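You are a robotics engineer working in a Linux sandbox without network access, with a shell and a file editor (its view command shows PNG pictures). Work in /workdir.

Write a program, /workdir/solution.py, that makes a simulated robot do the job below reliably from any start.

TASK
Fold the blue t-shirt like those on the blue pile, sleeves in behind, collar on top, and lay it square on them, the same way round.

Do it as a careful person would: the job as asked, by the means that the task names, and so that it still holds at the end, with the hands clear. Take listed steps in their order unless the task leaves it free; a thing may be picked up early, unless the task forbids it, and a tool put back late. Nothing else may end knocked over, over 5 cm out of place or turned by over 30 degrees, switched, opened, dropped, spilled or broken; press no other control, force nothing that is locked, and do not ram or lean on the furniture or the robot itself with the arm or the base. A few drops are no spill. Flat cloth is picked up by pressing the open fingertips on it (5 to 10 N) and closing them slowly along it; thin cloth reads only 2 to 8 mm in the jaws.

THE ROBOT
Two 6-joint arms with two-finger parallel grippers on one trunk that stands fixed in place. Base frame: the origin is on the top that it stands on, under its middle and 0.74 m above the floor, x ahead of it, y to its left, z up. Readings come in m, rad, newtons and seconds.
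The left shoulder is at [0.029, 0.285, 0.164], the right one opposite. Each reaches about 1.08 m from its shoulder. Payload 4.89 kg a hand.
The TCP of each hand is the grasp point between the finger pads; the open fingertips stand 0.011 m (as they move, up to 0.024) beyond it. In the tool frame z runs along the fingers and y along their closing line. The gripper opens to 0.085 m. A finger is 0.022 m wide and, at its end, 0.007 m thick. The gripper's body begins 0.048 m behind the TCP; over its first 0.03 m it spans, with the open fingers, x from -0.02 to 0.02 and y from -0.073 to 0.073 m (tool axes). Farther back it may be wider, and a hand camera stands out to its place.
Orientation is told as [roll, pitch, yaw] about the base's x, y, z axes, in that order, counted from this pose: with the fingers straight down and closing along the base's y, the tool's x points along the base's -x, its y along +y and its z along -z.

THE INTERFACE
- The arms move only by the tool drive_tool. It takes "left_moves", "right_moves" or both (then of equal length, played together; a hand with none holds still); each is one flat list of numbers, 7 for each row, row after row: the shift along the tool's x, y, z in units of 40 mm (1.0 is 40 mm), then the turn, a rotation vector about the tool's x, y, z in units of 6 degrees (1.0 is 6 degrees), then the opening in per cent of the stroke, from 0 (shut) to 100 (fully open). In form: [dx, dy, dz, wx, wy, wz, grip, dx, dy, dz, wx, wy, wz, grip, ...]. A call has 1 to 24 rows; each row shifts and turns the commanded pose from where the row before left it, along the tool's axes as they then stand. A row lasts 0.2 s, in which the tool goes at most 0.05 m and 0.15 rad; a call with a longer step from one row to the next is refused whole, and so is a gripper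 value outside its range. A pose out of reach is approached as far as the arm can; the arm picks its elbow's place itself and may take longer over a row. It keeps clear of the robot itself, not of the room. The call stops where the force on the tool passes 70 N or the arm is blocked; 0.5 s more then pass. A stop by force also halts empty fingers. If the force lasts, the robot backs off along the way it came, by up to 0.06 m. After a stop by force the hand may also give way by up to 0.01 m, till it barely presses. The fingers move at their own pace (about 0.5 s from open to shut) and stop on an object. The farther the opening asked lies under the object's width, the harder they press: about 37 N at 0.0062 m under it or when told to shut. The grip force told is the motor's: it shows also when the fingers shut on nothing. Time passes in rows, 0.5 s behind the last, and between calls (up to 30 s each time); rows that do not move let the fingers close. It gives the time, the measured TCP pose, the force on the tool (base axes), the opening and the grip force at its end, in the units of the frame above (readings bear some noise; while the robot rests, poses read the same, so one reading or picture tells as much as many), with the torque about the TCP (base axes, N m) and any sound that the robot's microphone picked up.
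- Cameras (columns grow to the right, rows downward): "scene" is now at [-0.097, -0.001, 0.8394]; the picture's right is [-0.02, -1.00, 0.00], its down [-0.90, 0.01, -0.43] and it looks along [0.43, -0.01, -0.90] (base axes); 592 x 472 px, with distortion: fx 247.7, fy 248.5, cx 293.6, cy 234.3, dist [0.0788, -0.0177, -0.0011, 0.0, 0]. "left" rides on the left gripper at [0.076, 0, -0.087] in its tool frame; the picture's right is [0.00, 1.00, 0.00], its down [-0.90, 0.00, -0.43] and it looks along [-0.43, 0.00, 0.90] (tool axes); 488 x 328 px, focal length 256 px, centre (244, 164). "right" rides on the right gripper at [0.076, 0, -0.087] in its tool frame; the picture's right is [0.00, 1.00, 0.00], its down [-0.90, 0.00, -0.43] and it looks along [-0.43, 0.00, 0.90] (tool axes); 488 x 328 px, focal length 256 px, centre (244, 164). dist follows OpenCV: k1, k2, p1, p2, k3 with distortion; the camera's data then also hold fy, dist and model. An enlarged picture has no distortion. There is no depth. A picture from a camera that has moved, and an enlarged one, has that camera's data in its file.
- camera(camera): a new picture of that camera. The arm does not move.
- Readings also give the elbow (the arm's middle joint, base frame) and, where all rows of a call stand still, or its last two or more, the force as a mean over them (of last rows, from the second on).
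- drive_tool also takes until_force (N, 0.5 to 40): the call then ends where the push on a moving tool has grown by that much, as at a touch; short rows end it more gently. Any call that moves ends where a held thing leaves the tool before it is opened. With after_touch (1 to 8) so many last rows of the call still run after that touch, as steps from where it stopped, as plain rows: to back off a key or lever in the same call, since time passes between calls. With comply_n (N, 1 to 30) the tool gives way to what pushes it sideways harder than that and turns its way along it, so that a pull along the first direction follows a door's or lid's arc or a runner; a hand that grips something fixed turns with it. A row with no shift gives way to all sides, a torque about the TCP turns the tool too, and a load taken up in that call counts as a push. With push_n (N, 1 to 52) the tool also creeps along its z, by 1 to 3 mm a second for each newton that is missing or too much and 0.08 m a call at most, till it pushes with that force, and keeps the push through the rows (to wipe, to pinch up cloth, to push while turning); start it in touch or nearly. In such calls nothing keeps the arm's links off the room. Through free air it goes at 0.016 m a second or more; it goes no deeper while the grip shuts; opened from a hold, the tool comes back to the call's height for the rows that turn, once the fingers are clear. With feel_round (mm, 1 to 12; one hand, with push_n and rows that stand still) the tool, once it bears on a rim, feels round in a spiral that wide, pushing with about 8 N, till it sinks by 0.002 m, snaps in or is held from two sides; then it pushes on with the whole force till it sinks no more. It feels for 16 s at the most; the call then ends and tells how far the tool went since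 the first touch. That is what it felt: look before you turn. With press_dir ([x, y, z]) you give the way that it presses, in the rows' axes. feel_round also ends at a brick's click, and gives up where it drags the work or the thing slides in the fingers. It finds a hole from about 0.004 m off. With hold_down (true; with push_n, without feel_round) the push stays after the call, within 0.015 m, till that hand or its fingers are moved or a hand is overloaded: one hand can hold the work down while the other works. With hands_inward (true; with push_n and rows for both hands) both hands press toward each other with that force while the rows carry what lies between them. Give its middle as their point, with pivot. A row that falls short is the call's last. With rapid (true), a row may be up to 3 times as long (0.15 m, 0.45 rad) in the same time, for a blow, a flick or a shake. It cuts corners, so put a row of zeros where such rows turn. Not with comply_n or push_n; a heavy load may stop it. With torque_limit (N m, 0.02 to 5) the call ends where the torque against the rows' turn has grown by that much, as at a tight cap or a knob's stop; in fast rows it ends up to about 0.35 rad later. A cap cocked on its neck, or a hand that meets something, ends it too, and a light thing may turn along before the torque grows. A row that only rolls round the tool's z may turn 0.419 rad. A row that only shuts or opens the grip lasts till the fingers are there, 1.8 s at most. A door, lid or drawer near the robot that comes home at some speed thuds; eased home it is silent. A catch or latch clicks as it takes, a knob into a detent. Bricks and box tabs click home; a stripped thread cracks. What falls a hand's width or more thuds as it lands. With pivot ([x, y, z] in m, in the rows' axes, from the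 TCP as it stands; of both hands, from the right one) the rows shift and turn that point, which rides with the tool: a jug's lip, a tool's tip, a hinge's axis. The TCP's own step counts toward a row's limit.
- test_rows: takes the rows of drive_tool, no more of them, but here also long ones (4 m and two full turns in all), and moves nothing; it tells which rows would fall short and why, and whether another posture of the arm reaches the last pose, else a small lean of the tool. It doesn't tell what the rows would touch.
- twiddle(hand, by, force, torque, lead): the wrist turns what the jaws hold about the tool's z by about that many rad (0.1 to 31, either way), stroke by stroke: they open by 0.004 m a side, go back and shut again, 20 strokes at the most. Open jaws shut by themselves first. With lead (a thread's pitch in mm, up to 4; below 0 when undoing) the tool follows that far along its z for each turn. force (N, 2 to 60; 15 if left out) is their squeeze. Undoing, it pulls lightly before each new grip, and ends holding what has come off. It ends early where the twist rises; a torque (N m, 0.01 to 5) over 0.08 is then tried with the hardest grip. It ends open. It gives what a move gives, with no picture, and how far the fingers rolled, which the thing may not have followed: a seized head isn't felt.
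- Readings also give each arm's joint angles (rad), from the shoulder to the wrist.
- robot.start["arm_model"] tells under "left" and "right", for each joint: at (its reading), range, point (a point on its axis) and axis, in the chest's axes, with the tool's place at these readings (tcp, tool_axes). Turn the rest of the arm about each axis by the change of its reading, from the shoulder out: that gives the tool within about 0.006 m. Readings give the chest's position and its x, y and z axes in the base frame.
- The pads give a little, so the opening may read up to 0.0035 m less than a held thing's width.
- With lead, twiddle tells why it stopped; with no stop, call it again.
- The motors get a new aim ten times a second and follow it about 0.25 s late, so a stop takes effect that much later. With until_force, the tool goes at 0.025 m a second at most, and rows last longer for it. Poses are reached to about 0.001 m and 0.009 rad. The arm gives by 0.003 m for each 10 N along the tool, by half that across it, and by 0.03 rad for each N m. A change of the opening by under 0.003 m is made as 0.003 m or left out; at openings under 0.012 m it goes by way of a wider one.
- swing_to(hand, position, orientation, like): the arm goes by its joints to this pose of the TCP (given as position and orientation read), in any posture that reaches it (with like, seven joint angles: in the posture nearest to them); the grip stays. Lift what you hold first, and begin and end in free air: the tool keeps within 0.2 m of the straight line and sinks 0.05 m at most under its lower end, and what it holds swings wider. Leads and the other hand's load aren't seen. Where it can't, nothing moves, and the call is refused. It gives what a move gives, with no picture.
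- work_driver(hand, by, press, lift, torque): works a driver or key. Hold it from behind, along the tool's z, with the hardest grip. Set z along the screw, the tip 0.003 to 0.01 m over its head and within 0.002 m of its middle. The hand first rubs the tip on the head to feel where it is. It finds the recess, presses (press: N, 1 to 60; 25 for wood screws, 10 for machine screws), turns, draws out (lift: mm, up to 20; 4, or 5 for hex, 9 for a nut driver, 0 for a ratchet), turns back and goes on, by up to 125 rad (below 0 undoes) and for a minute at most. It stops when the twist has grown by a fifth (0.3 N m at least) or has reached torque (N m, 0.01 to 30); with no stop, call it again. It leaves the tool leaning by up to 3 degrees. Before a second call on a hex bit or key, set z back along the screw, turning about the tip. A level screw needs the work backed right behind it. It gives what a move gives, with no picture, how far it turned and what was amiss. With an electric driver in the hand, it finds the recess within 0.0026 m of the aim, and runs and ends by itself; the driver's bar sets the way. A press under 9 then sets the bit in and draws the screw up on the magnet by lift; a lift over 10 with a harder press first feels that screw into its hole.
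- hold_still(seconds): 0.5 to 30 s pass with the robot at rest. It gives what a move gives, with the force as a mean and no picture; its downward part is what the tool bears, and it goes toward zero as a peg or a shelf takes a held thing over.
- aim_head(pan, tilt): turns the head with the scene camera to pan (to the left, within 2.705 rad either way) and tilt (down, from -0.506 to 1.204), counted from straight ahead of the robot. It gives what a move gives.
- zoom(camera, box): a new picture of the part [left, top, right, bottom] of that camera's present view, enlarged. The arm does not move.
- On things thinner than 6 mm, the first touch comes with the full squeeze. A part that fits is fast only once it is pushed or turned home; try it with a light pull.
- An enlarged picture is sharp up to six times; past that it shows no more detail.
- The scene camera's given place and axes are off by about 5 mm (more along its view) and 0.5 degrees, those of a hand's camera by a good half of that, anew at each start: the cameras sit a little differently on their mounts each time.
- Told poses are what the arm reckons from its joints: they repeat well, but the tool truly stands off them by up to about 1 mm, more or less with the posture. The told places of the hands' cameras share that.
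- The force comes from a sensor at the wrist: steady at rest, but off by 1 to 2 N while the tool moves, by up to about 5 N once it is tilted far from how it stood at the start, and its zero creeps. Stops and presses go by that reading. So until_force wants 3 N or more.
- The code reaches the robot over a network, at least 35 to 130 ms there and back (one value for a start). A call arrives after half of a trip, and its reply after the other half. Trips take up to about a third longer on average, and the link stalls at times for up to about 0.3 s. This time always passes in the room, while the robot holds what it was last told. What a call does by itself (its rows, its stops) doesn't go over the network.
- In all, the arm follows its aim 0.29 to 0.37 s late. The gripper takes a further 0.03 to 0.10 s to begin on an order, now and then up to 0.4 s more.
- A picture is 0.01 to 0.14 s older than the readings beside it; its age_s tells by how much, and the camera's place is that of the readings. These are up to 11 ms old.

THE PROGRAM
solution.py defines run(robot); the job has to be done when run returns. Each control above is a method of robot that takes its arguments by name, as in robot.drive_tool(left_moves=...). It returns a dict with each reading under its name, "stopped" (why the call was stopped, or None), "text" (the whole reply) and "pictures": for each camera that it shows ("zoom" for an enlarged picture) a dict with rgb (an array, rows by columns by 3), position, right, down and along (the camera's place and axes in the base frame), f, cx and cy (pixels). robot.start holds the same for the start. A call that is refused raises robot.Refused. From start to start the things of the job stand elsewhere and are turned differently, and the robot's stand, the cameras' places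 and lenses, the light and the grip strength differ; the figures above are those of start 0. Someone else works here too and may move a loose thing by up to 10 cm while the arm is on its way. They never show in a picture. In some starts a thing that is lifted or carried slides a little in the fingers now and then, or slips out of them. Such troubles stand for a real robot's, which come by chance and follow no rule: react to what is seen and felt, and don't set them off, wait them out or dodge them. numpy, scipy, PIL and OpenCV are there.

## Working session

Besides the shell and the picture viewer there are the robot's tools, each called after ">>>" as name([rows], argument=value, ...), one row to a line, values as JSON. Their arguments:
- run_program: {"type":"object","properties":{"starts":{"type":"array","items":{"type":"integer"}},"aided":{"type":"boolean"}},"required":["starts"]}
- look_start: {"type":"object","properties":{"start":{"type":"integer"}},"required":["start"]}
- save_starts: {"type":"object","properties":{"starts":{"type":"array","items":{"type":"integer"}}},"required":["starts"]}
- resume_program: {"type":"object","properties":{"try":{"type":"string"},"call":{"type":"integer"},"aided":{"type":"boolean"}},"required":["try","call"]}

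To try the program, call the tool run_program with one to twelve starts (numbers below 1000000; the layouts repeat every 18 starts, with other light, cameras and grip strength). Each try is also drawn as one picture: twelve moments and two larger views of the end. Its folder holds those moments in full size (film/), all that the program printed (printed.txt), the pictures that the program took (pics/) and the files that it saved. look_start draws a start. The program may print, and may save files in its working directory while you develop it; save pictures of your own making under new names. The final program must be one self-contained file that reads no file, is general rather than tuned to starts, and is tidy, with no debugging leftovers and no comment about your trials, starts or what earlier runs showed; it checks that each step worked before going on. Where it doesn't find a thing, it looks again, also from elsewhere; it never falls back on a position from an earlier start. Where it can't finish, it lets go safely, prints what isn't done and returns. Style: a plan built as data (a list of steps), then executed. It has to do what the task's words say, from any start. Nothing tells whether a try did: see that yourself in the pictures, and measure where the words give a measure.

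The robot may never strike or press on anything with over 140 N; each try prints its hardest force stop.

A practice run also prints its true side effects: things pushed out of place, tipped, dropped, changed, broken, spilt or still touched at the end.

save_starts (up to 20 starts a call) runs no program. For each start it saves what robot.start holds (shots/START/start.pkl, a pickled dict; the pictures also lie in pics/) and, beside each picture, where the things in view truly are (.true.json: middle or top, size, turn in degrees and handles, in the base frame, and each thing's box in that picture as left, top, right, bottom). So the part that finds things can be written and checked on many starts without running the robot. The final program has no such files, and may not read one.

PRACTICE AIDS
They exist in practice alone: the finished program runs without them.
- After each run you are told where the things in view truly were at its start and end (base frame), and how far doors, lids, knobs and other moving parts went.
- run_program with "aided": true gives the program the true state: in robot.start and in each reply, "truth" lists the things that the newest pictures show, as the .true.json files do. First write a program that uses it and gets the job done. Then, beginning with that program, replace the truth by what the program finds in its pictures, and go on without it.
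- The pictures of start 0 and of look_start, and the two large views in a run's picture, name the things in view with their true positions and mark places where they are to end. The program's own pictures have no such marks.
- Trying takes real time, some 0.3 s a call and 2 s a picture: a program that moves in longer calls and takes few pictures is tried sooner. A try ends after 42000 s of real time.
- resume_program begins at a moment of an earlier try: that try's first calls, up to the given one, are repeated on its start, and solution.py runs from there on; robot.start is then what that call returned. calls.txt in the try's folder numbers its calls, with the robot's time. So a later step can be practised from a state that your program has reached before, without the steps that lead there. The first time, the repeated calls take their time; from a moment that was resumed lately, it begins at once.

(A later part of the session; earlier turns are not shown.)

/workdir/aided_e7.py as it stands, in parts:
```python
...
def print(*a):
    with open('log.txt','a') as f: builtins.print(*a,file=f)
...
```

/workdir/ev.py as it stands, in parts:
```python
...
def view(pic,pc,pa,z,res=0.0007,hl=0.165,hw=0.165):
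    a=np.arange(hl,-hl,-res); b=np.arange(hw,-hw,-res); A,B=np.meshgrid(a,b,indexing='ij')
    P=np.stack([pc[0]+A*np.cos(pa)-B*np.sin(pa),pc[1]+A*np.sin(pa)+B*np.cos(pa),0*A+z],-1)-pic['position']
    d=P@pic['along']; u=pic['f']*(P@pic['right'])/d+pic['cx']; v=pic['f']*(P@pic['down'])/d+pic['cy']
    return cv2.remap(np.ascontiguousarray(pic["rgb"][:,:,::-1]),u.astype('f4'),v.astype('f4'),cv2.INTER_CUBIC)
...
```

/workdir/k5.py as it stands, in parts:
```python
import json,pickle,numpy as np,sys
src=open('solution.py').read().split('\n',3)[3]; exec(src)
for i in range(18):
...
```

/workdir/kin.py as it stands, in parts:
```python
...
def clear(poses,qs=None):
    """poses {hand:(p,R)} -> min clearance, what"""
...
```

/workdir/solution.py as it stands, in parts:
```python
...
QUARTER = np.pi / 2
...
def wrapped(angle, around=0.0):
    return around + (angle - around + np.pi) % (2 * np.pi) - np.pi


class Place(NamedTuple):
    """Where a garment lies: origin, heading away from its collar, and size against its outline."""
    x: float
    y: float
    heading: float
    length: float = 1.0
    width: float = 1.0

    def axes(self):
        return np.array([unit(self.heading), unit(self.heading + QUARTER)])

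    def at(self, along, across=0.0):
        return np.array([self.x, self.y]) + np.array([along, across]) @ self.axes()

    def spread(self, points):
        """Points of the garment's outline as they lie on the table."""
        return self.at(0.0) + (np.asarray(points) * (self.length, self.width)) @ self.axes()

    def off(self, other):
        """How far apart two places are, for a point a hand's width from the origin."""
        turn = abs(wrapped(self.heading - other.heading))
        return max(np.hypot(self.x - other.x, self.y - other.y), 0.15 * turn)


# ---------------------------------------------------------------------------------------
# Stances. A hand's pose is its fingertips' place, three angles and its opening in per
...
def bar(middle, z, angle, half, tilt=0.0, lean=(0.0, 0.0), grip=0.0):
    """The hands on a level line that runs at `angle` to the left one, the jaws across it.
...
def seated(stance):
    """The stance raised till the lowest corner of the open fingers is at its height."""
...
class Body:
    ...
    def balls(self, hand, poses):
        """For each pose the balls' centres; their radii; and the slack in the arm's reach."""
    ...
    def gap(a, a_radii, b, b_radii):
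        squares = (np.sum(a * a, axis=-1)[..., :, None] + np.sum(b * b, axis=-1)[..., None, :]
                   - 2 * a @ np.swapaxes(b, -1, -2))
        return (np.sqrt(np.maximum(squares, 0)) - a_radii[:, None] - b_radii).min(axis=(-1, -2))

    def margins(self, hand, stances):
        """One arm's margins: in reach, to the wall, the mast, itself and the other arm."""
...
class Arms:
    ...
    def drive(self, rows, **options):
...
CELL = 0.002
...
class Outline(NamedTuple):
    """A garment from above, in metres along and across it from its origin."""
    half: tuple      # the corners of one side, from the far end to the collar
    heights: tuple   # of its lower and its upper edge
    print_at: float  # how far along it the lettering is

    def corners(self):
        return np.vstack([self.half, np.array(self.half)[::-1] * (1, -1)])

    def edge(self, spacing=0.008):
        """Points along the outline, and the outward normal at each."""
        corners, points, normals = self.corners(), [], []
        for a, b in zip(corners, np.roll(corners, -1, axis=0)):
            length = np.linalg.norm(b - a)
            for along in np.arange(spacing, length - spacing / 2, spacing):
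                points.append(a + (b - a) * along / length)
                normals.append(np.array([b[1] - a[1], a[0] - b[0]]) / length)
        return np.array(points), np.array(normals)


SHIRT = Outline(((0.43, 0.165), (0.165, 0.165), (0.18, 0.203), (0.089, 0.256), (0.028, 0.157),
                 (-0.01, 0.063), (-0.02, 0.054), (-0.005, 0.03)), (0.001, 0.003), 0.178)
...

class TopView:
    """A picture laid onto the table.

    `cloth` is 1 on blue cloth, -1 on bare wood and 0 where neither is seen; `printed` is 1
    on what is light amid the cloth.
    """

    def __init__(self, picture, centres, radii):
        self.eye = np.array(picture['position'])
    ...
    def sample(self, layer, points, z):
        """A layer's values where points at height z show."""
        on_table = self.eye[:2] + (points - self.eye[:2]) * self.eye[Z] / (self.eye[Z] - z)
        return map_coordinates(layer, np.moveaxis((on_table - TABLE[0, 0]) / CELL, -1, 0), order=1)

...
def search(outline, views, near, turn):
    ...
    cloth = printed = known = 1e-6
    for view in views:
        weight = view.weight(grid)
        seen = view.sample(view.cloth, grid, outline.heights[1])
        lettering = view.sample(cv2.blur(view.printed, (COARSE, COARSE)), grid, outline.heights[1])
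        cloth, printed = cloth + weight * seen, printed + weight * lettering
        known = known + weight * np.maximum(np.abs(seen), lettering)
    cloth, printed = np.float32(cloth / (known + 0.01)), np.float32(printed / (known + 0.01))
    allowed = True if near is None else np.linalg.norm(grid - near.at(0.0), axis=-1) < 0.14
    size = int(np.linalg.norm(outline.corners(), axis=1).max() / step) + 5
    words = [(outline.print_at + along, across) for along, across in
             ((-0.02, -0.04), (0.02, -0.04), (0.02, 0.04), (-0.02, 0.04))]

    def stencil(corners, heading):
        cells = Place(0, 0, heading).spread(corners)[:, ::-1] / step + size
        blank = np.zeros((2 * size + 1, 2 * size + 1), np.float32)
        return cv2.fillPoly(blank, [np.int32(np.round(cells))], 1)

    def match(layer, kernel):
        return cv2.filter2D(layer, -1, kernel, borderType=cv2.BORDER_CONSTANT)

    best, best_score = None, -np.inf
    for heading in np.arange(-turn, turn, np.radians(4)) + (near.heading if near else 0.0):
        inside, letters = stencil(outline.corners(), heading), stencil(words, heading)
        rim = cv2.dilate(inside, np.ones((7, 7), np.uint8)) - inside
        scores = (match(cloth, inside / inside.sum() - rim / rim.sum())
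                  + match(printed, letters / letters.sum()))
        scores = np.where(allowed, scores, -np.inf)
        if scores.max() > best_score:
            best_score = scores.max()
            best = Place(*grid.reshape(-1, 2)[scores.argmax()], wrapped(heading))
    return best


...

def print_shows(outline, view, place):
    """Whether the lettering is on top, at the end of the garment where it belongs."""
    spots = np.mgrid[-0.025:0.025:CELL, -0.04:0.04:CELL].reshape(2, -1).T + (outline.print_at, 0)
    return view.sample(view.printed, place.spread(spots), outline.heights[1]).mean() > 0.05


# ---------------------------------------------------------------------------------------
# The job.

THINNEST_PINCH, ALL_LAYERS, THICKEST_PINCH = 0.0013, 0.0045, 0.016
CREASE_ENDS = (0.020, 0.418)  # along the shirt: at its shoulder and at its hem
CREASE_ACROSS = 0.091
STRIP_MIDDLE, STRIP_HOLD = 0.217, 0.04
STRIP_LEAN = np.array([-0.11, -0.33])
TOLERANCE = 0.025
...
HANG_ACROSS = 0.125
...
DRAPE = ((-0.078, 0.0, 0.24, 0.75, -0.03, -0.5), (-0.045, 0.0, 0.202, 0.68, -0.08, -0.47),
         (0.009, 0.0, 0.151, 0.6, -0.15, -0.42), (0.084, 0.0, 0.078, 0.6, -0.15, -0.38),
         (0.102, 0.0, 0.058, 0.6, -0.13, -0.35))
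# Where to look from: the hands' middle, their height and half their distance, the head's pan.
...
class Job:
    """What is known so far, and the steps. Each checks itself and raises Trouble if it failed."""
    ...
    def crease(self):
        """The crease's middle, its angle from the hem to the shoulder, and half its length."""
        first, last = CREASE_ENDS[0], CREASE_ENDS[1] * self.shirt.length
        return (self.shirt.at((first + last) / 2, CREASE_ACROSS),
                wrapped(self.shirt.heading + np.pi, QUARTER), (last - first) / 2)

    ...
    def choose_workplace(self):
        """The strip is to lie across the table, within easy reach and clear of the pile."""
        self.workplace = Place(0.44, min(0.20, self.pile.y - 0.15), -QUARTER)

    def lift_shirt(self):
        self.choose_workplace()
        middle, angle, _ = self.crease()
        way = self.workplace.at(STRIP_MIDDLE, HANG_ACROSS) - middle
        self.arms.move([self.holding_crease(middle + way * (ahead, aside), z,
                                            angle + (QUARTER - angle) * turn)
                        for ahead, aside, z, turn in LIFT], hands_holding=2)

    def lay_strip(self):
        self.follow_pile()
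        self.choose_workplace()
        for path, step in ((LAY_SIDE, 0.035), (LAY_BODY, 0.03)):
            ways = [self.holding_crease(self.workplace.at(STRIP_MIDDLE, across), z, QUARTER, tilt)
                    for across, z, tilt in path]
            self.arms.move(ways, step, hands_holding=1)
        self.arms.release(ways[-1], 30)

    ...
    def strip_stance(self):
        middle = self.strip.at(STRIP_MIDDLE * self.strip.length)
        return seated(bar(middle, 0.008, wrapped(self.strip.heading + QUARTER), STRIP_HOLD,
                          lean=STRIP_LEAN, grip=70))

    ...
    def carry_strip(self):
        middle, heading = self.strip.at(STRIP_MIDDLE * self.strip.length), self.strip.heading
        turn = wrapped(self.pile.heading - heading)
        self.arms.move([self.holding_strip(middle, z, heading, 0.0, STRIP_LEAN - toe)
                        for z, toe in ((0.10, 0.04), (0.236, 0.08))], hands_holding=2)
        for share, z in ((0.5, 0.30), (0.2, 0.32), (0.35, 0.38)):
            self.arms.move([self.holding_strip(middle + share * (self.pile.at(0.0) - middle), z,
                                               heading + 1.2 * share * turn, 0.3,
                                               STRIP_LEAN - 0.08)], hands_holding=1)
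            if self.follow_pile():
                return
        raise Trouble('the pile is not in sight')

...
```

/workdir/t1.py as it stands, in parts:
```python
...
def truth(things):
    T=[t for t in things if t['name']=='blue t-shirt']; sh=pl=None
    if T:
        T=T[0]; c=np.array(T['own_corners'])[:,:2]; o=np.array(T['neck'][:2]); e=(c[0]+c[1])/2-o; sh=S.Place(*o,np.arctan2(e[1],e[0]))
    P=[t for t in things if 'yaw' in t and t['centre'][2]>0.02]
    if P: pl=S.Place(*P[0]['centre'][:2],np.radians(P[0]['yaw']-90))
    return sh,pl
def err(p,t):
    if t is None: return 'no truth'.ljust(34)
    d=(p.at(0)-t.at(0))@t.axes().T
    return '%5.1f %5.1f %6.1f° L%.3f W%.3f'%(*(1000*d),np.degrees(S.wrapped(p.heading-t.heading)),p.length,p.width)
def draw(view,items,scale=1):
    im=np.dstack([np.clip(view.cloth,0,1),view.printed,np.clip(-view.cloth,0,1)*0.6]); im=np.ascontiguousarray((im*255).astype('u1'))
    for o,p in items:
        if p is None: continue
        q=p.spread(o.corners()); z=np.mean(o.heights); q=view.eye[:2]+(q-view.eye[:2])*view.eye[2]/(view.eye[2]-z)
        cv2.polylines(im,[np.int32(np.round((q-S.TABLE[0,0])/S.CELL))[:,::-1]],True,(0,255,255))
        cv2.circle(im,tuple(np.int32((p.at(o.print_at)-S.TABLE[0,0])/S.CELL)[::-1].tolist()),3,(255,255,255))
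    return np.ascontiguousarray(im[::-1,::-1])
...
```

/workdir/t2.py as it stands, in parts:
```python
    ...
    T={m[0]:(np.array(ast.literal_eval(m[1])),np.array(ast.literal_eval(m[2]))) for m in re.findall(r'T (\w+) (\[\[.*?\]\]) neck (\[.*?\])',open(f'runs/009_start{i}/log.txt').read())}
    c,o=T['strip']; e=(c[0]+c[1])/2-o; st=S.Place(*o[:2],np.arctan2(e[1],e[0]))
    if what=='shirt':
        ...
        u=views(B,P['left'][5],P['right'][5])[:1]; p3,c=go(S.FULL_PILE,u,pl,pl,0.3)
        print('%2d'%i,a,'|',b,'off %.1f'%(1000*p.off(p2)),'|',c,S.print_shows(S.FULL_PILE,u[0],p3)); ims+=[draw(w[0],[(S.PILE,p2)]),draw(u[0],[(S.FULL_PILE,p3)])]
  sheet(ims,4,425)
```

View /workdir/my/m2.png

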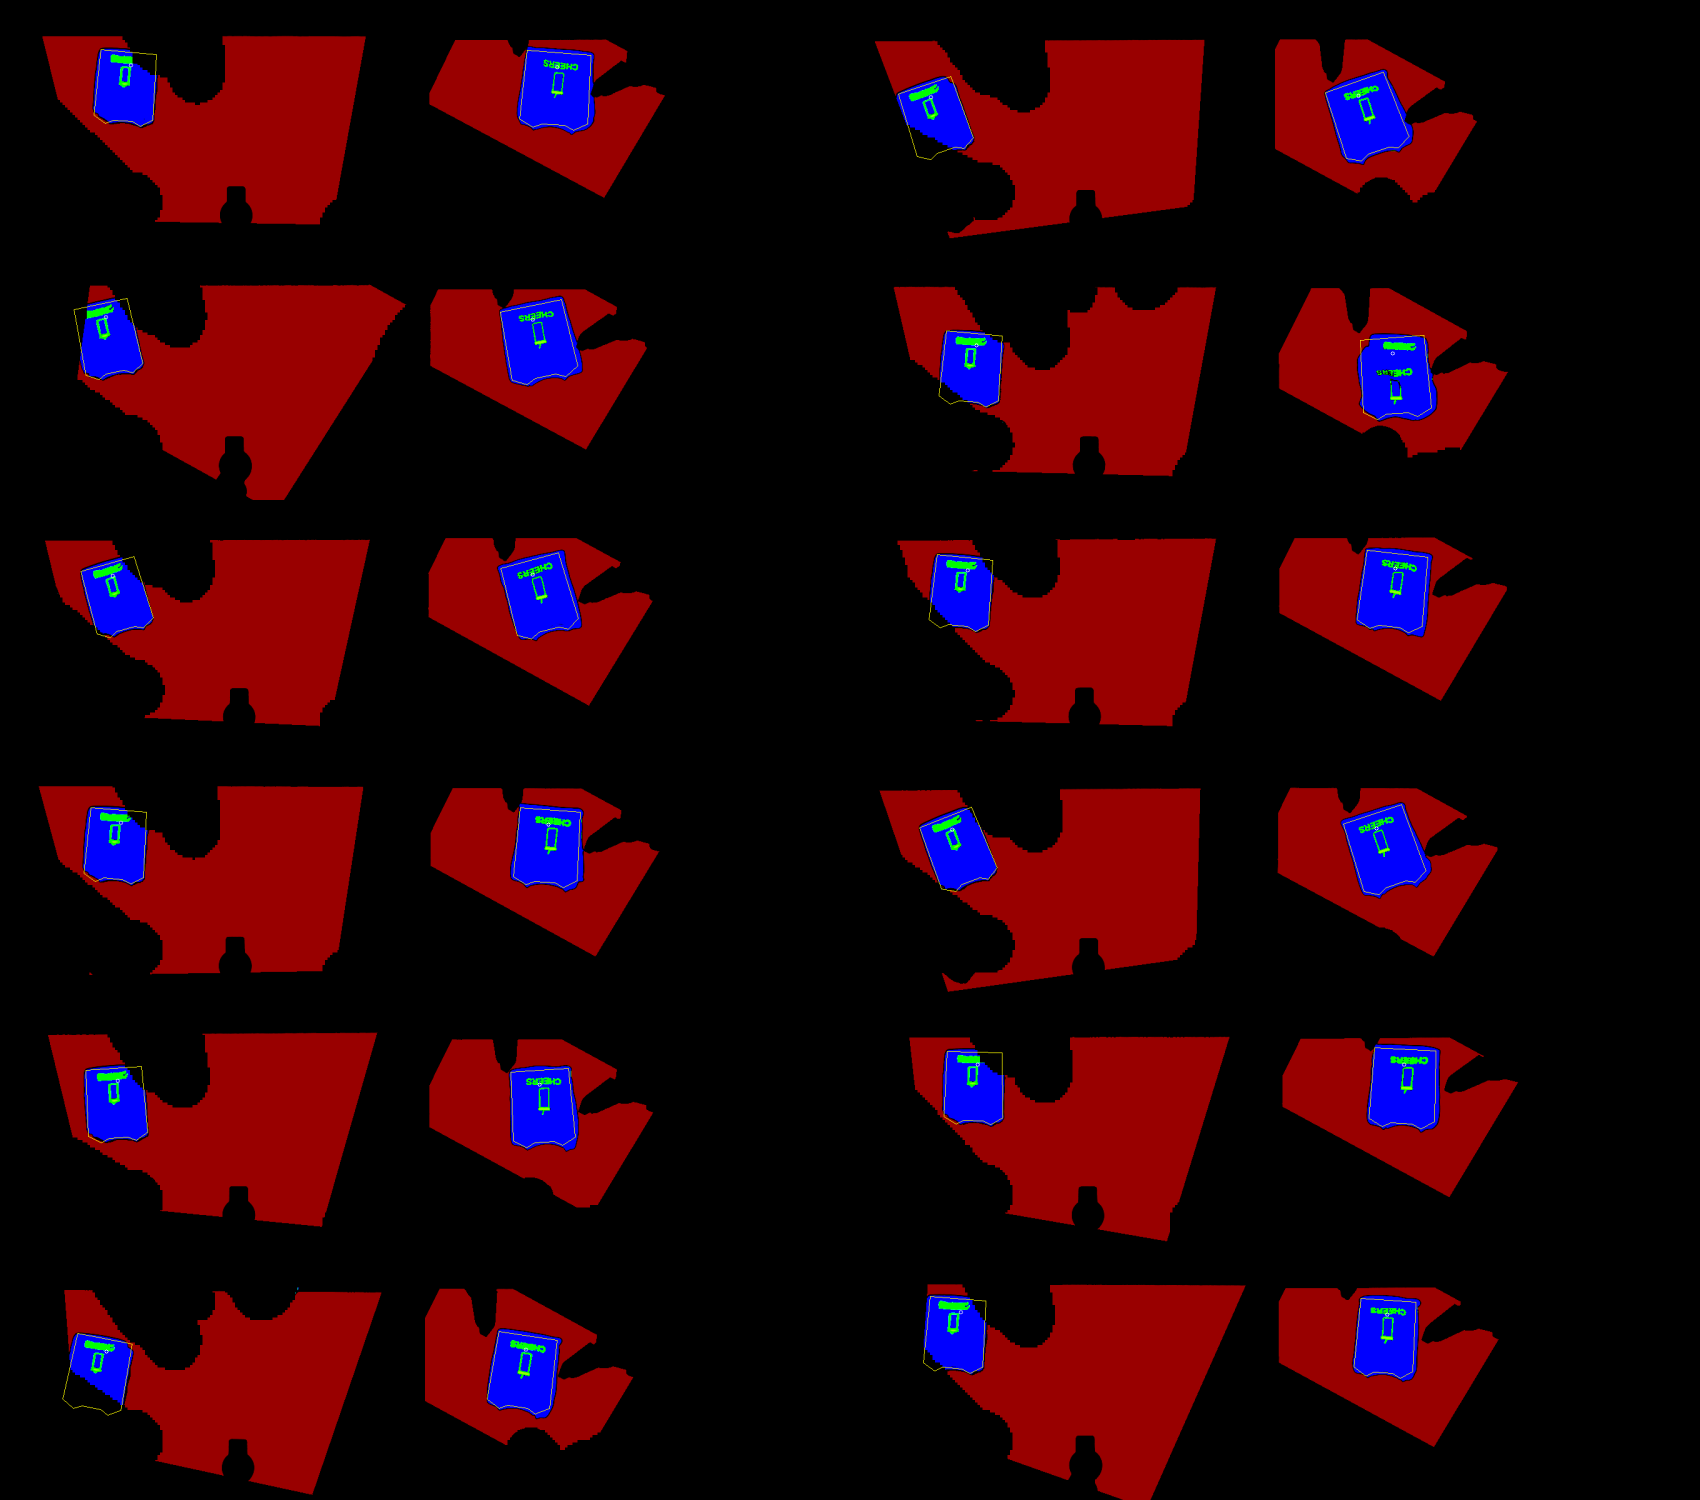

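```bash
cd /workdir && python - <<'E'
s=open('solution.py').read()
def rep(a,b,n=1):
    global s
    assert s.count(a)==n,(a,s.count(a)); s=s.replace(a,b)
rep('''"""Where a garment lies: origin, heading away from its collar, and size against its outline."""''','''"""Where a garment lies: its middle, its heading away from the collar, its relative size."""''')
rep('''    def axes(self):''','''    @property
    def middle(self):
        return np.array([self.x, self.y])

    def axes(self):''')
rep('''    def at(self, along, across=0.0):
        return np.array([self.x, self.y]) + np.array([along, across]) @ self.axes()''','''    def at(self, along, across):
        return self.middle + np.array([along, across]) @ self.axes()''')
rep("self.at(0.0) + (np.asarray","self.middle + (np.asarray")
rep('''        """How far apart two places are, for a point a hand's width from the origin."""
        turn = abs(wrapped(self.heading - other.heading))
        return max(np.hypot(self.x - other.x, self.y - other.y), 0.15 * turn)''','''        """How far apart two places are, a turn counted at a garment's corner."""
        turn = abs(wrapped(self.heading - other.heading))
        return max(np.linalg.norm(self.middle - other.middle), 0.15 * turn)''')
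rep("along and across it from its origin","along and across it from its middle")
rep("# how far along it the lettering is","# how far along it the middle of its print is")
a=s.index("SHIRT = Outline("); b=s.index("class TopView")
s=s[:a]+'''SHIRT = Outline(((0.215, 0.167), (-0.05, 0.167), (-0.035, 0.205), (-0.126, 0.258), (-0.187, 0.159),
                 (-0.225, 0.063), (-0.235, 0.054), (-0.22, 0.03)), (0.001, 0.003), -0.06)
STRIP = Outline(((0.214, 0.088), (-0.212, 0.088), (-0.234, 0.054), (-0.219, 0.03)),
                (0.006, 0.012), -0.06)
PILE = Outline(((0.11, 0.087), (-0.094, 0.093), (-0.117, 0.055), (-0.104, 0.03)),
               (0.008, 0.032), 0.06)
FULL_PILE = PILE._replace(heights=(0.008, 0.055))


'''+s[b:]
rep("grid - near.at(0.0)","grid - near.middle")
rep('''    words = [(outline.print_at + along, across) for along, across in
             ((-0.02, -0.04), (0.02, -0.04), (0.02, 0.04), (-0.02, 0.04))]''','''    print_box = 0.04 * np.array([(-1, -1), (1, -1), (1, 1), (-1, 1)]) + (outline.print_at, 0)''')
rep("stencil(words, heading)","stencil(print_box, heading)")
rep("+ match(printed, letters / letters.sum()))","+ 2 * match(printed, letters / letters.sum()))")
a=s.index("def print_shows"); b=s.index("# ------",a)
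s=s[:a]+'''def print_shows(outline, view, place):
    """Whether a folded shirt's print is on top, and where it belongs."""
    spots = np.mgrid[-0.1:0.1:CELL, -0.075:0.075:CELL].reshape(2, -1).T
    light = view.sample(view.printed, place.spread(spots), outline.heights[1])
    return (light.mean() > 0.01
            and np.linalg.norm(light @ spots / light.sum() - (outline.print_at, 0)) < TOLERANCE)


'''+s[b:]
rep('''CREASE_ENDS = (0.020, 0.418)  # along the shirt: at its shoulder and at its hem
CREASE_ACROSS = 0.091
STRIP_MIDDLE, STRIP_HOLD = 0.217, 0.04
''','''CREASE_ALONG, CREASE_ACROSS = 0.199, 0.091  # the two holds, from the shirt's middle
STRIP_HOLD = 0.04                           # and from the strip's middle line
''')
rep('''        first, last = CREASE_ENDS[0], CREASE_ENDS[1] * self.shirt.length
        return (self.shirt.at((first + last) / 2, CREASE_ACROSS),
                wrapped(self.shirt.heading + np.pi, QUARTER), (last - first) / 2)''','''        return (self.shirt.at(0.0, CREASE_ACROSS), wrapped(self.shirt.heading + np.pi, QUARTER),
                CREASE_ALONG * self.shirt.length)''')
rep("Place(0.44, min(0.20, self.pile.y - 0.15), -QUARTER)","Place(0.44, min(-0.02, self.pile.y - 0.37), -QUARTER)")
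rep("self.workplace.at(STRIP_MIDDLE, HANG_ACROSS)","self.workplace.at(0.0, HANG_ACROSS)")
rep("self.workplace.at(STRIP_MIDDLE, across)","self.workplace.at(0.0, across)")
rep('''        middle = self.strip.at(STRIP_MIDDLE * self.strip.length)
        return seated(bar(middle, 0.008, wrapped(self.strip.heading + QUARTER), STRIP_HOLD,
                          lean=STRIP_LEAN, grip=70))''','''        angle = wrapped(self.strip.heading + QUARTER, QUARTER)
        return seated(bar(self.strip.middle, 0.008, angle, STRIP_HOLD, lean=STRIP_LEAN, grip=70))''')
rep("middle, heading = self.strip.at(STRIP_MIDDLE * self.strip.length), self.strip.heading","middle, heading = self.strip.middle, self.strip.heading")
rep("self.pile.at(0.0) - middle","self.pile.middle - middle")
rep('''(0.009, 0.0, 0.151, 0.6, -0.15, -0.42), (0.084, 0.0, 0.078, 0.6, -0.15, -0.38),
         (0.102, 0.0''','''(0.006, 0.0, 0.151, 0.6, -0.15, -0.42), (0.08, 0.0, 0.078, 0.6, -0.15, -0.38),
         (0.098, 0.0''')
open('solution.py','w').write(s)
t=open('t1.py').read().replace("sh=S.Place(*o,np.arctan2(e[1],e[0]))","sh=S.Place(*(o+0.2195*e/np.linalg.norm(e)),np.arctan2(e[1],e[0]))").replace("p.at(0)-t.at(0)","p.middle-t.middle").replace("p.at(o.print_at)","p.at(o.print_at,0)")
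t=t.replace("def draw(","""def pm(o,v,p):
    spots=np.mgrid[-0.1:0.1:S.CELL,-0.075:0.075:S.CELL].reshape(2,-1).T; l=v.sample(v.printed,p.spread(spots),o.heights[1]); return 'print %.3f %s'%(l.mean(),np.round(l@spots/l.sum(),3))
def draw(""")
open('t1.py','w').write(t)
t=open('t2.py').read().replace("st=S.Place(*o[:2],","st=S.Place(*(o+0.217*e/np.linalg.norm(e))[:2],").replace("S.print_shows(S.FULL_PILE,u[0],p3))","pm(S.FULL_PILE,u[0],p3),pm(S.PILE,v[0],p))")
open('t2.py','w').write(t)
E
cat > t3.py <<'E'
"""stand-in robot: plays the plan with true places, reports clearances"""
import pickle,json,sys,time,numpy as np
from scipy.spatial.transform import Rotation as Rot
import solution as S
from t1 import truth
class Fake:
    class Refused(Exception): pass
    def __init__(s,d): s.start=d; s.r={k:v for k,v in d.items() if k!='pictures'}; s.rows=0; s.calls=0
    def aim_head(s,**k): pass
    def drive_tool(s,left_moves,right_moves,push_n=None):
        s.calls+=1
        for h,m in(('left',left_moves),('right',right_moves)):
            m=np.reshape(m,(-1,7)); assert len(m)<=24; R=Rot.from_euler('xyz',s.r[h+'_orientation']).as_matrix()@S.DOWN; p=np.array(s.r[h+'_position'])
            for r in m:
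                assert np.linalg.norm(r[:3])*0.04<0.0495 and np.radians(6)*np.linalg.norm(r[3:6])<0.149,r
                p=p+R@r[:3]*0.04; R=R@Rot.from_rotvec(np.radians(6)*r[3:6]).as_matrix()
            s.r[h+'_position']=p.tolist(); s.r[h+'_orientation']=Rot.from_matrix(R@S.DOWN).as_euler('xyz').tolist(); s.r[h+'_finger_gap']=max(0.006,m[-1,6]*0.000853)
        s.rows+=len(m); return dict(s.r)
def why(B,rows):
    A=np.array([B.margins(h,np.array(rows)) for h in(0,1)]); i=np.unravel_index(A.argmin(),A.shape)
    return '%3d%s%s'%(1000*A.min(),'LR'[i[0]],('reach','wall','mast','self','arm')[i[1]][:2])
def trial(i,verbose=False,dp=(0,0,0),ds=(0,0,0)):
    d=pickle.load(open(f'shots/{i}/start.pkl','rb')); sh,pl=truth(json.load(open(f'shots/{i}/pics/000_scene.true.json'))['things'])
    if pl is None: return
    pl=S.Place(*np.add(pl[:3],dp)); sh=S.Place(*np.add(sh[:3],ds))
    R=Fake(d); J=S.Job(R); J.look=lambda *c:[None]; S.print_shows=lambda *a:True
    S.locate=lambda o,v,near=None,turn=0: sh if o is S.SHIRT else J.workplace._replace(y=J.workplace.y-0.003) if o is S.STRIP else pl
    log=[]; drive=J.arms.drive; J.arms.drive=lambda rows,**k:(log.extend(rows),drive(rows,**k)); out=[]; t0=time.time()
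    for st in S.PLAN:
        log.clear(); st.action(J); out.append(why(J.body,log) if log else '  -   ')
        if st.action is S.Job.drape:
            g=1
            for r in log:
                m=r[:,:3].mean(0)
                if m[2]>0.2 and r[0,6]==0:
                    cl=np.array([[*(m[:2]+np.array([-0.02,u])@pl.axes()),z] for u in np.linspace(-0.09,0.09,7) for z in np.linspace(m[2]-0.2,m[2],8)]); C,rr,_=J.body.balls(0,r[:1]); g=min(g,J.body.gap(C[:,:16],rr[:16],cl,np.array([0.01]))[0])
            out.append('cloth%4d'%(1000*g))
        if verbose:
            print('--',st.aim)
            for r in log: print(np.round(r[0],2).tolist(),np.round(r[1],2).tolist(),why(J.body,[r]))
    print('%3d'%i,'|'.join(out),'%.0fs cpu%.1f'%(R.rows*0.2+R.calls*0.6,time.time()-t0))
if __name__=='__main__':
    if len(sys.argv)>1: trial(int(sys.argv[1]),True)
    else:
        print('    '+'|'.join(s.action.__name__[:6].ljust(6) for s in S.PLAN))
        for i in list(range(18))+list(range(900,920)): trial(i)
E
python t2.py shirt | cut -c1-52; python t2.py strip; python t2.py pile | cut -c90-; python t3.py
```

```text
 0   0.9   1.9   -0.1° L1.016 W0.986 s0.80 b0.00 |  
 1  -1.9  -0.1   -0.1° L0.994 W1.004 s1.00 b0.00 |  
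 2  -0.7   1.1   -0.0° L0.997 W0.996 s0.84 b0.00 |  
 3  -0.1   3.6   -0.2° L0.997 W0.982 s0.87 b0.01 |  
 4  -0.4   2.3    0.1° L0.998 W1.009 s0.82 b0.00 |  
 5  -0.7  -0.2   -0.2° L0.999 W1.010 s0.97 b0.02 |  
 6   0.4   2.8    0.3° L0.988 W1.005 s0.98 b0.00 |  
 7  -0.7   1.0    0.2° L1.005 W1.005 s0.93 b0.00 |  
 8  -0.9   1.5    0.0° L1.002 W1.001 s0.84 b0.00 |  
 9   2.7   1.1    0.6° L0.986 W1.000 s0.86 b0.01 |  
10  -1.3   2.5    0.3° L1.005 W0.989 s0.88 b0.00 |  
11   1.6   1.2   -0.2° L1.003 W1.008 s0.87 b0.00 |  
 0   0.9  -2.0   -1.3° L1.017 W0.987 s1.00 b0.00 |   2.7  -2.5   -1.6° L0.954 W1.034 s1.00 b0.01 off 1.9 len 0.429
 1  -2.7  -2.1   -1.2° L0.991 W0.998 s1.00 b0.00 |   1.9   2.0   -1.6° L0.979 W1.014 s1.00 b0.00 off 6.2 len 0.430
 2  -0.7  -3.4   -0.8° L0.999 W0.997 s1.00 b0.00 |   2.3   0.2   -1.3° L0.974 W1.001 s1.00 b0.00 off 4.7 len 0.431
 3  -0.2  -3.8   -2.5° L0.995 W0.966 s1.00 b0.00 |   5.7  -6.1   -2.2° L0.961 W0.978 s1.00 b0.00 off 6.3 len 0.429
 4  -0.0   2.1   -0.3° L0.994 W1.013 s1.00 b0.00 |   7.0   0.7   -0.8° L0.981 W1.026 s1.00 b0.00 off 7.2 len 0.430
 5   1.4  -1.8   -1.1° L0.994 W0.994 s1.00 b0.00 |   3.4  -0.3   -1.5° L0.987 W0.998 s1.00 b0.00 off 2.5 len 0.429
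 6   0.7   3.9   -1.3° L0.990 W0.964 s1.00 b0.00 |   5.8   2.3   -2.4° L0.968 W0.960 s0.92 b0.02 off 5.3 len 0.432
 7  -0.3   2.9   -0.8° L0.999 W0.980 s1.00 b0.00 |   3.2   3.7   -1.1° L0.978 W0.998 s0.98 b0.01 off 3.6 len 0.431
 8   0.1   3.6   -1.9° L1.008 W0.958 s1.00 b0.00 |   5.5   4.2   -2.2° L0.966 W0.964 s1.00 b0.00 off 5.5 len 0.433
 9   3.9   1.0   -0.1° L0.983 W0.965 s1.00 b0.00 |   2.6   0.5   -1.7° L0.983 W0.972 s0.97 b0.01 off 4.3 len 0.432
10  -1.4   4.3   -0.8° L0.999 W0.956 s1.00 b0.00 |   5.2   4.0   -0.9° L0.955 W0.970 s1.00 b0.00 off 6.7 len 0.431
11   1.8   2.6   -1.8° L1.005 W0.926 s1.00 b0.00 |   4.7   0.4   -1.9° L0.975 W0.935 s1.00 b0.00 off 3.6 len 0.431
7 b0.00 off 1.2 |   8.6   0.0    1.0° L0.988 W1.082 s0.97 b0.00 print 0.060 [ 0.044 -0.002] print 0.095 [0.058 0.004]
9 b0.00 off 0.8 |   6.4  -1.4    0.8° L0.992 W1.049 s1.00 b0.00 print 0.076 [ 0.048 -0.003] print 0.099 [0.059 0.004]
4 b0.00 off 0.5 |   9.2  -0.9   -1.0° L0.988 W1.055 s0.95 b0.00 print 0.059 [ 0.047 -0.004] print 0.082 [0.058 0.005]
6 b0.00 off 2.1 | -11.4   5.5    8.1° L1.040 W1.075 s0.92 b0.09 print 0.098 [ 0.034 -0.007] print 0.099 [0.058 0.003]
5 b0.00 off 0.7 |  10.8   1.8   -0.4° L0.982 W1.005 s1.00 b0.00 print 0.069 [ 0.048 -0.003] print 0.078 [0.059 0.004]
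2 b0.00 off 1.1 |  10.4  -0.1   -0.3° L1.007 W1.034 s1.00 b0.00 print 0.070 [ 0.047 -0.005] print 0.088 [0.059 0.004]
2 b0.00 off 0.6 |  10.4   0.1   -0.2° L0.992 W1.012 s0.97 b0.00 print 0.083 [ 0.049 -0.006] print 0.089 [0.058 0.003]
3 b0.00 off 1.3 |   8.2   4.3   -1.5° L1.017 W1.028 s1.00 b0.00 print 0.067 [0.05  0.003] print 0.097 [0.059 0.003]
7 b0.00 off 1.4 |   7.8   4.4    0.8° L0.988 W0.976 s0.97 b0.00 print 0.073 [ 0.047 -0.005] print 0.100 [0.058 0.003]
4 b0.00 off 1.7 |  13.1  -5.5   -0.9° L1.019 W1.038 s0.97 b0.00 print 0.081 [ 0.051 -0.007] print 0.086 [0.059 0.005]
4 b0.00 off 2.5 |   6.6   4.3    0.7° L0.983 W0.991 s1.00 b0.00 print 0.090 [0.05  0.001] print 0.095 [0.057 0.004]
8 b0.00 off 3.7 |  11.5   2.5   -0.1° L0.996 W0.930 s1.00 b0.00 print 0.076 [0.048 0.001] print 0.102 [0.059 0.009]
    survey|measur|approa|pinch_|lift_s|lay_st|find_s|approa|pinch_|carry_|drape |inspec
  0 160Rwa|159Lwa| 46Lwa| 34Lma| 42Lma| 39Lwa|160Rwa| 33Lar| 33Lar| 42Lar| 58Lar|cloth 130| 86Rre 45s cpu0.4
  1 160Rwa| 93Lwa| 28Lwa| 25Lwa| 26Lwa| 35Lwa|160Rwa| 32Lar| 32Lar| 41Lar| 19Rre|cloth  26| 72Rre 46s cpu0.7
  2 160Rwa|154Lwa| 64Lwa| 30Lma| 41Lma| 44Rwa|160Rwa| 32Lar| 32Lar| 41Lar| 26Rre|cloth 118| 72Rre 46s cpu0.5
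  3 160Rwa| 87Lwa| 36Lar| 37Lma| 51Lma| 44Rwa|160Rwa| 32Lar| 32Lar| 41Lar| 58Lar|cloth  13| 87Lwa 46s cpu0.3
  4 160Rwa|148Lwa| 41Lwa| 33Lma| 41Lma| 44Rwa|160Rwa| 32Lar| 32Lar| 41Lar| 27Rre|cloth 103| 72Rre 46s cpu0.7
  5 160Rwa|155Lwa| 17Lwa| 44Lwa| 31Lwa| 35Lwa|160Rwa| 32Lar| 32Lar| 41Lar| 45Rre|cloth 112| 71Rre 45s cpu0.4
  6 159Rwa|148Lwa| 16Lwa| 44Lwa| 31Lwa| 35Lwa|159Rwa| 32Lar| 32Lar| 41Lar| 56Rre|cloth  95| 82Rre 45s cpu0.3
  7 160Rwa|144Lwa| 19Lwa| 34Lma| 38Lwa| 35Lwa|160Rwa| 32Lar| 32Lar| 41Lar| 20Rre|cloth  91| 74Rre 46s cpu0.5
  8 160Rwa|131Lwa| 49Lar| 26Lma| 41Lma| 44Rwa|160Rwa| 32Lar| 32Lar| 41Lar| 42Rre|cloth  62| 72Rre 46s cpu0.4
  9 160Rwa|159Lwa| 69Lwa| 32Lma| 41Lma| 44Rwa|160Rwa| 32Lar| 32Lar| 41Lar| 48Rre|cloth 131| 78Rre 45s cpu0.3
 10 160Rwa| 77Lwa| 16Lwa| 28Lma| 35Lma| 44Rwa|160Rwa| 32Lar| 32Lar| 41Lar| 59Lar|cloth  12| 79Lwa 46s cpu0.3
 11 160Rwa|158Lwa| 55Lar| 33Lma| 43Lma| 44Rwa|160Rwa| 32Lar| 32Lar| 41Lar| 30Rre|cloth 121| 67Rre 45s cpu0.3
 12 160Rwa|139Lwa| 21Lwa| 44Lwa| 31Lwa| 36Lwa|160Rwa| 32Lar| 32Lar| 41Lar| 59Lar|cloth  74|111Rre 45s cpu0.3
 13 160Rwa|136Lwa| 17Lwa| 44Lwa| 32Lwa| 36Lwa|160Rwa| 32Lar| 32Lar| 41Lar| 24Rre|cloth  72| 80Rre 46s cpu0.5
 14 160Rwa|159Lwa| 63Lar| 27Lma| 41Lma| 44Rwa|160Rwa| 32Lar| 32Lar| 41Lar| 59Lar|cloth 127| 87Rre 46s cpu0.2
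 15 160Rwa|133Lwa| 45Lwa| 27Lma| 34Lma| 44Rwa|160Rwa| 32Lar| 32Lar| 41Lar| 14Rre|cloth  67| 78Rre 47s cpu0.5
 16 160Rwa|104Lwa| 18Lwa| 31Lma| 34Lma| 35Lwa|160Rwa| 32Lar| 32Lar| 41Lar| 59Lar|cloth  37|104Lwa 45s cpu0.3
 17 160Rwa|132Lwa| 66Lwa| 33Lma| 45Lma| 44Rwa|160Rwa| 32Lar| 32Lar| 41Lar| 11Rre|cloth  68| 70Rre 47s cpu0.5
900 160Rwa|159Lwa| 46Lwa| 34Lma| 42Lma| 39Lwa|160Rwa| 33Lar| 33Lar| 42Lar| 58Lar|cloth 130| 85Rre 45s cpu0.3
901 160Rwa| 93Lwa| 28Lwa| 25Lwa| 26Lwa| 36Lwa|160Rwa| 32Lar| 32Lar| 41Lar| 19Rre|cloth  26| 72Rre 46s cpu0.5
902 160Rwa|154Lwa| 64Lwa| 30Lma| 41Lma| 44Rwa|160Rwa| 32Lar| 32Lar| 41Lar| 26Rre|cloth 118| 72Rre 46s cpu0.4
903 160Rwa| 87Lwa| 36Lar| 37Lma| 51Lma| 44Rwa|160Rwa| 32Lar| 32Lar| 41Lar| 58Lar|cloth  13| 87Lwa 46s cpu0.3
904 159Rwa|148Lwa| 41Lwa| 33Lma| 41Lma| 44Rwa|159Rwa| 32Lar| 32Lar| 41Lar| 27Rre|cloth 103| 72Rre 46s cpu0.3
905 160Rwa|155Lwa| 17Lwa| 44Lwa| 31Lwa| 36Lwa|160Rwa| 32Lar| 32Lar| 41Lar| 46Rre|cloth 112| 71Rre 45s cpu0.3
906 160Rwa|148Lwa| 16Lwa| 44Lwa| 31Lwa| 35Lwa|160Rwa| 32Lar| 32Lar| 41Lar| 56Rre|cloth  95| 81Rre 45s cpu0.3
907 160Rwa|144Lwa| 19Lwa| 34Lma| 38Lwa| 35Lwa|160Rwa| 32Lar| 32Lar| 41Lar| 20Rre|cloth  91| 73Rre 46s cpu0.4
908 160Rwa|131Lwa| 49Lar| 26Lma| 41Lma| 44Rwa|160Rwa| 32Lar| 32Lar| 41Lar| 42Rre|cloth  61| 72Rre 46s cpu0.3
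909 160Rwa|159Lwa| 69Lwa| 32Lma| 41Lma| 44Rwa|160Rwa| 32Lar| 32Lar| 41Lar| 48Rre|cloth 130| 78Rre 45s cpu0.3
910 160Rwa| 77Lwa| 16Lwa| 28Lma| 35Lma| 44Rwa|160Rwa| 32Lar| 32Lar| 41Lar| 59Lar|cloth  12| 79Lwa 46s cpu0.3
911 160Rwa|157Lwa| 55Lar| 33Lma| 43Lma| 44Rwa|160Rwa| 32Lar| 32Lar| 41Lar| 30Rre|cloth 121| 67Rre 45s cpu0.3
912 160Rwa|139Lwa| 21Lwa| 44Lwa| 31Lwa| 35Lwa|160Rwa| 32Lar| 32Lar| 41Lar| 59Lar|cloth  75|111Rre 45s cpu0.5
913 160Rwa|136Lwa| 17Lwa| 44Lwa| 31Lwa| 35Lwa|160Rwa| 32Lar| 32Lar| 41Lar| 25Rre|cloth  72| 80Rre 46s cpu0.4
914 159Rwa|159Lwa| 63Lar| 27Lma| 41Lma| 44Rwa|159Rwa| 32Lar| 32Lar| 41Lar| 59Lar|cloth 127| 87Rre 46s cpu0.3
915 160Rwa|133Lwa| 45Lwa| 27Lma| 34Lma| 44Rwa|160Rwa| 32Lar| 32Lar| 41Lar| 13Rre|cloth  67| 78Rre 47s cpu0.8
916 160Rwa|105Lwa| 18Lwa| 31Lma| 34Lma| 35Lwa|160Rwa| 32Lar| 32Lar| 41Lar| 59Lar|cloth  37|105Lwa 45s cpu0.7
917 160Rwa|132Lwa| 65Lwa| 33Lma| 45Lma| 44Rwa|160Rwa| 32Lar| 32Lar| 41Lar| 11Rre|cloth  68| 70Rre 47s cpu0.8
918 160Rwa|159Lwa| 46Lwa| 34Lma| 42Lma| 39Lwa|160Rwa| 33Lar| 33Lar| 42Lar| 58Lar|cloth 130| 86Rre 45s cpu0.5
919 160Rwa| 93Lwa| 28Lwa| 25Lwa| 26Lwa| 35Lwa|160Rwa| 32Lar| 32Lar| 41Lar| 19Rre|cloth  26| 72Rre 46s cpu1.1
```

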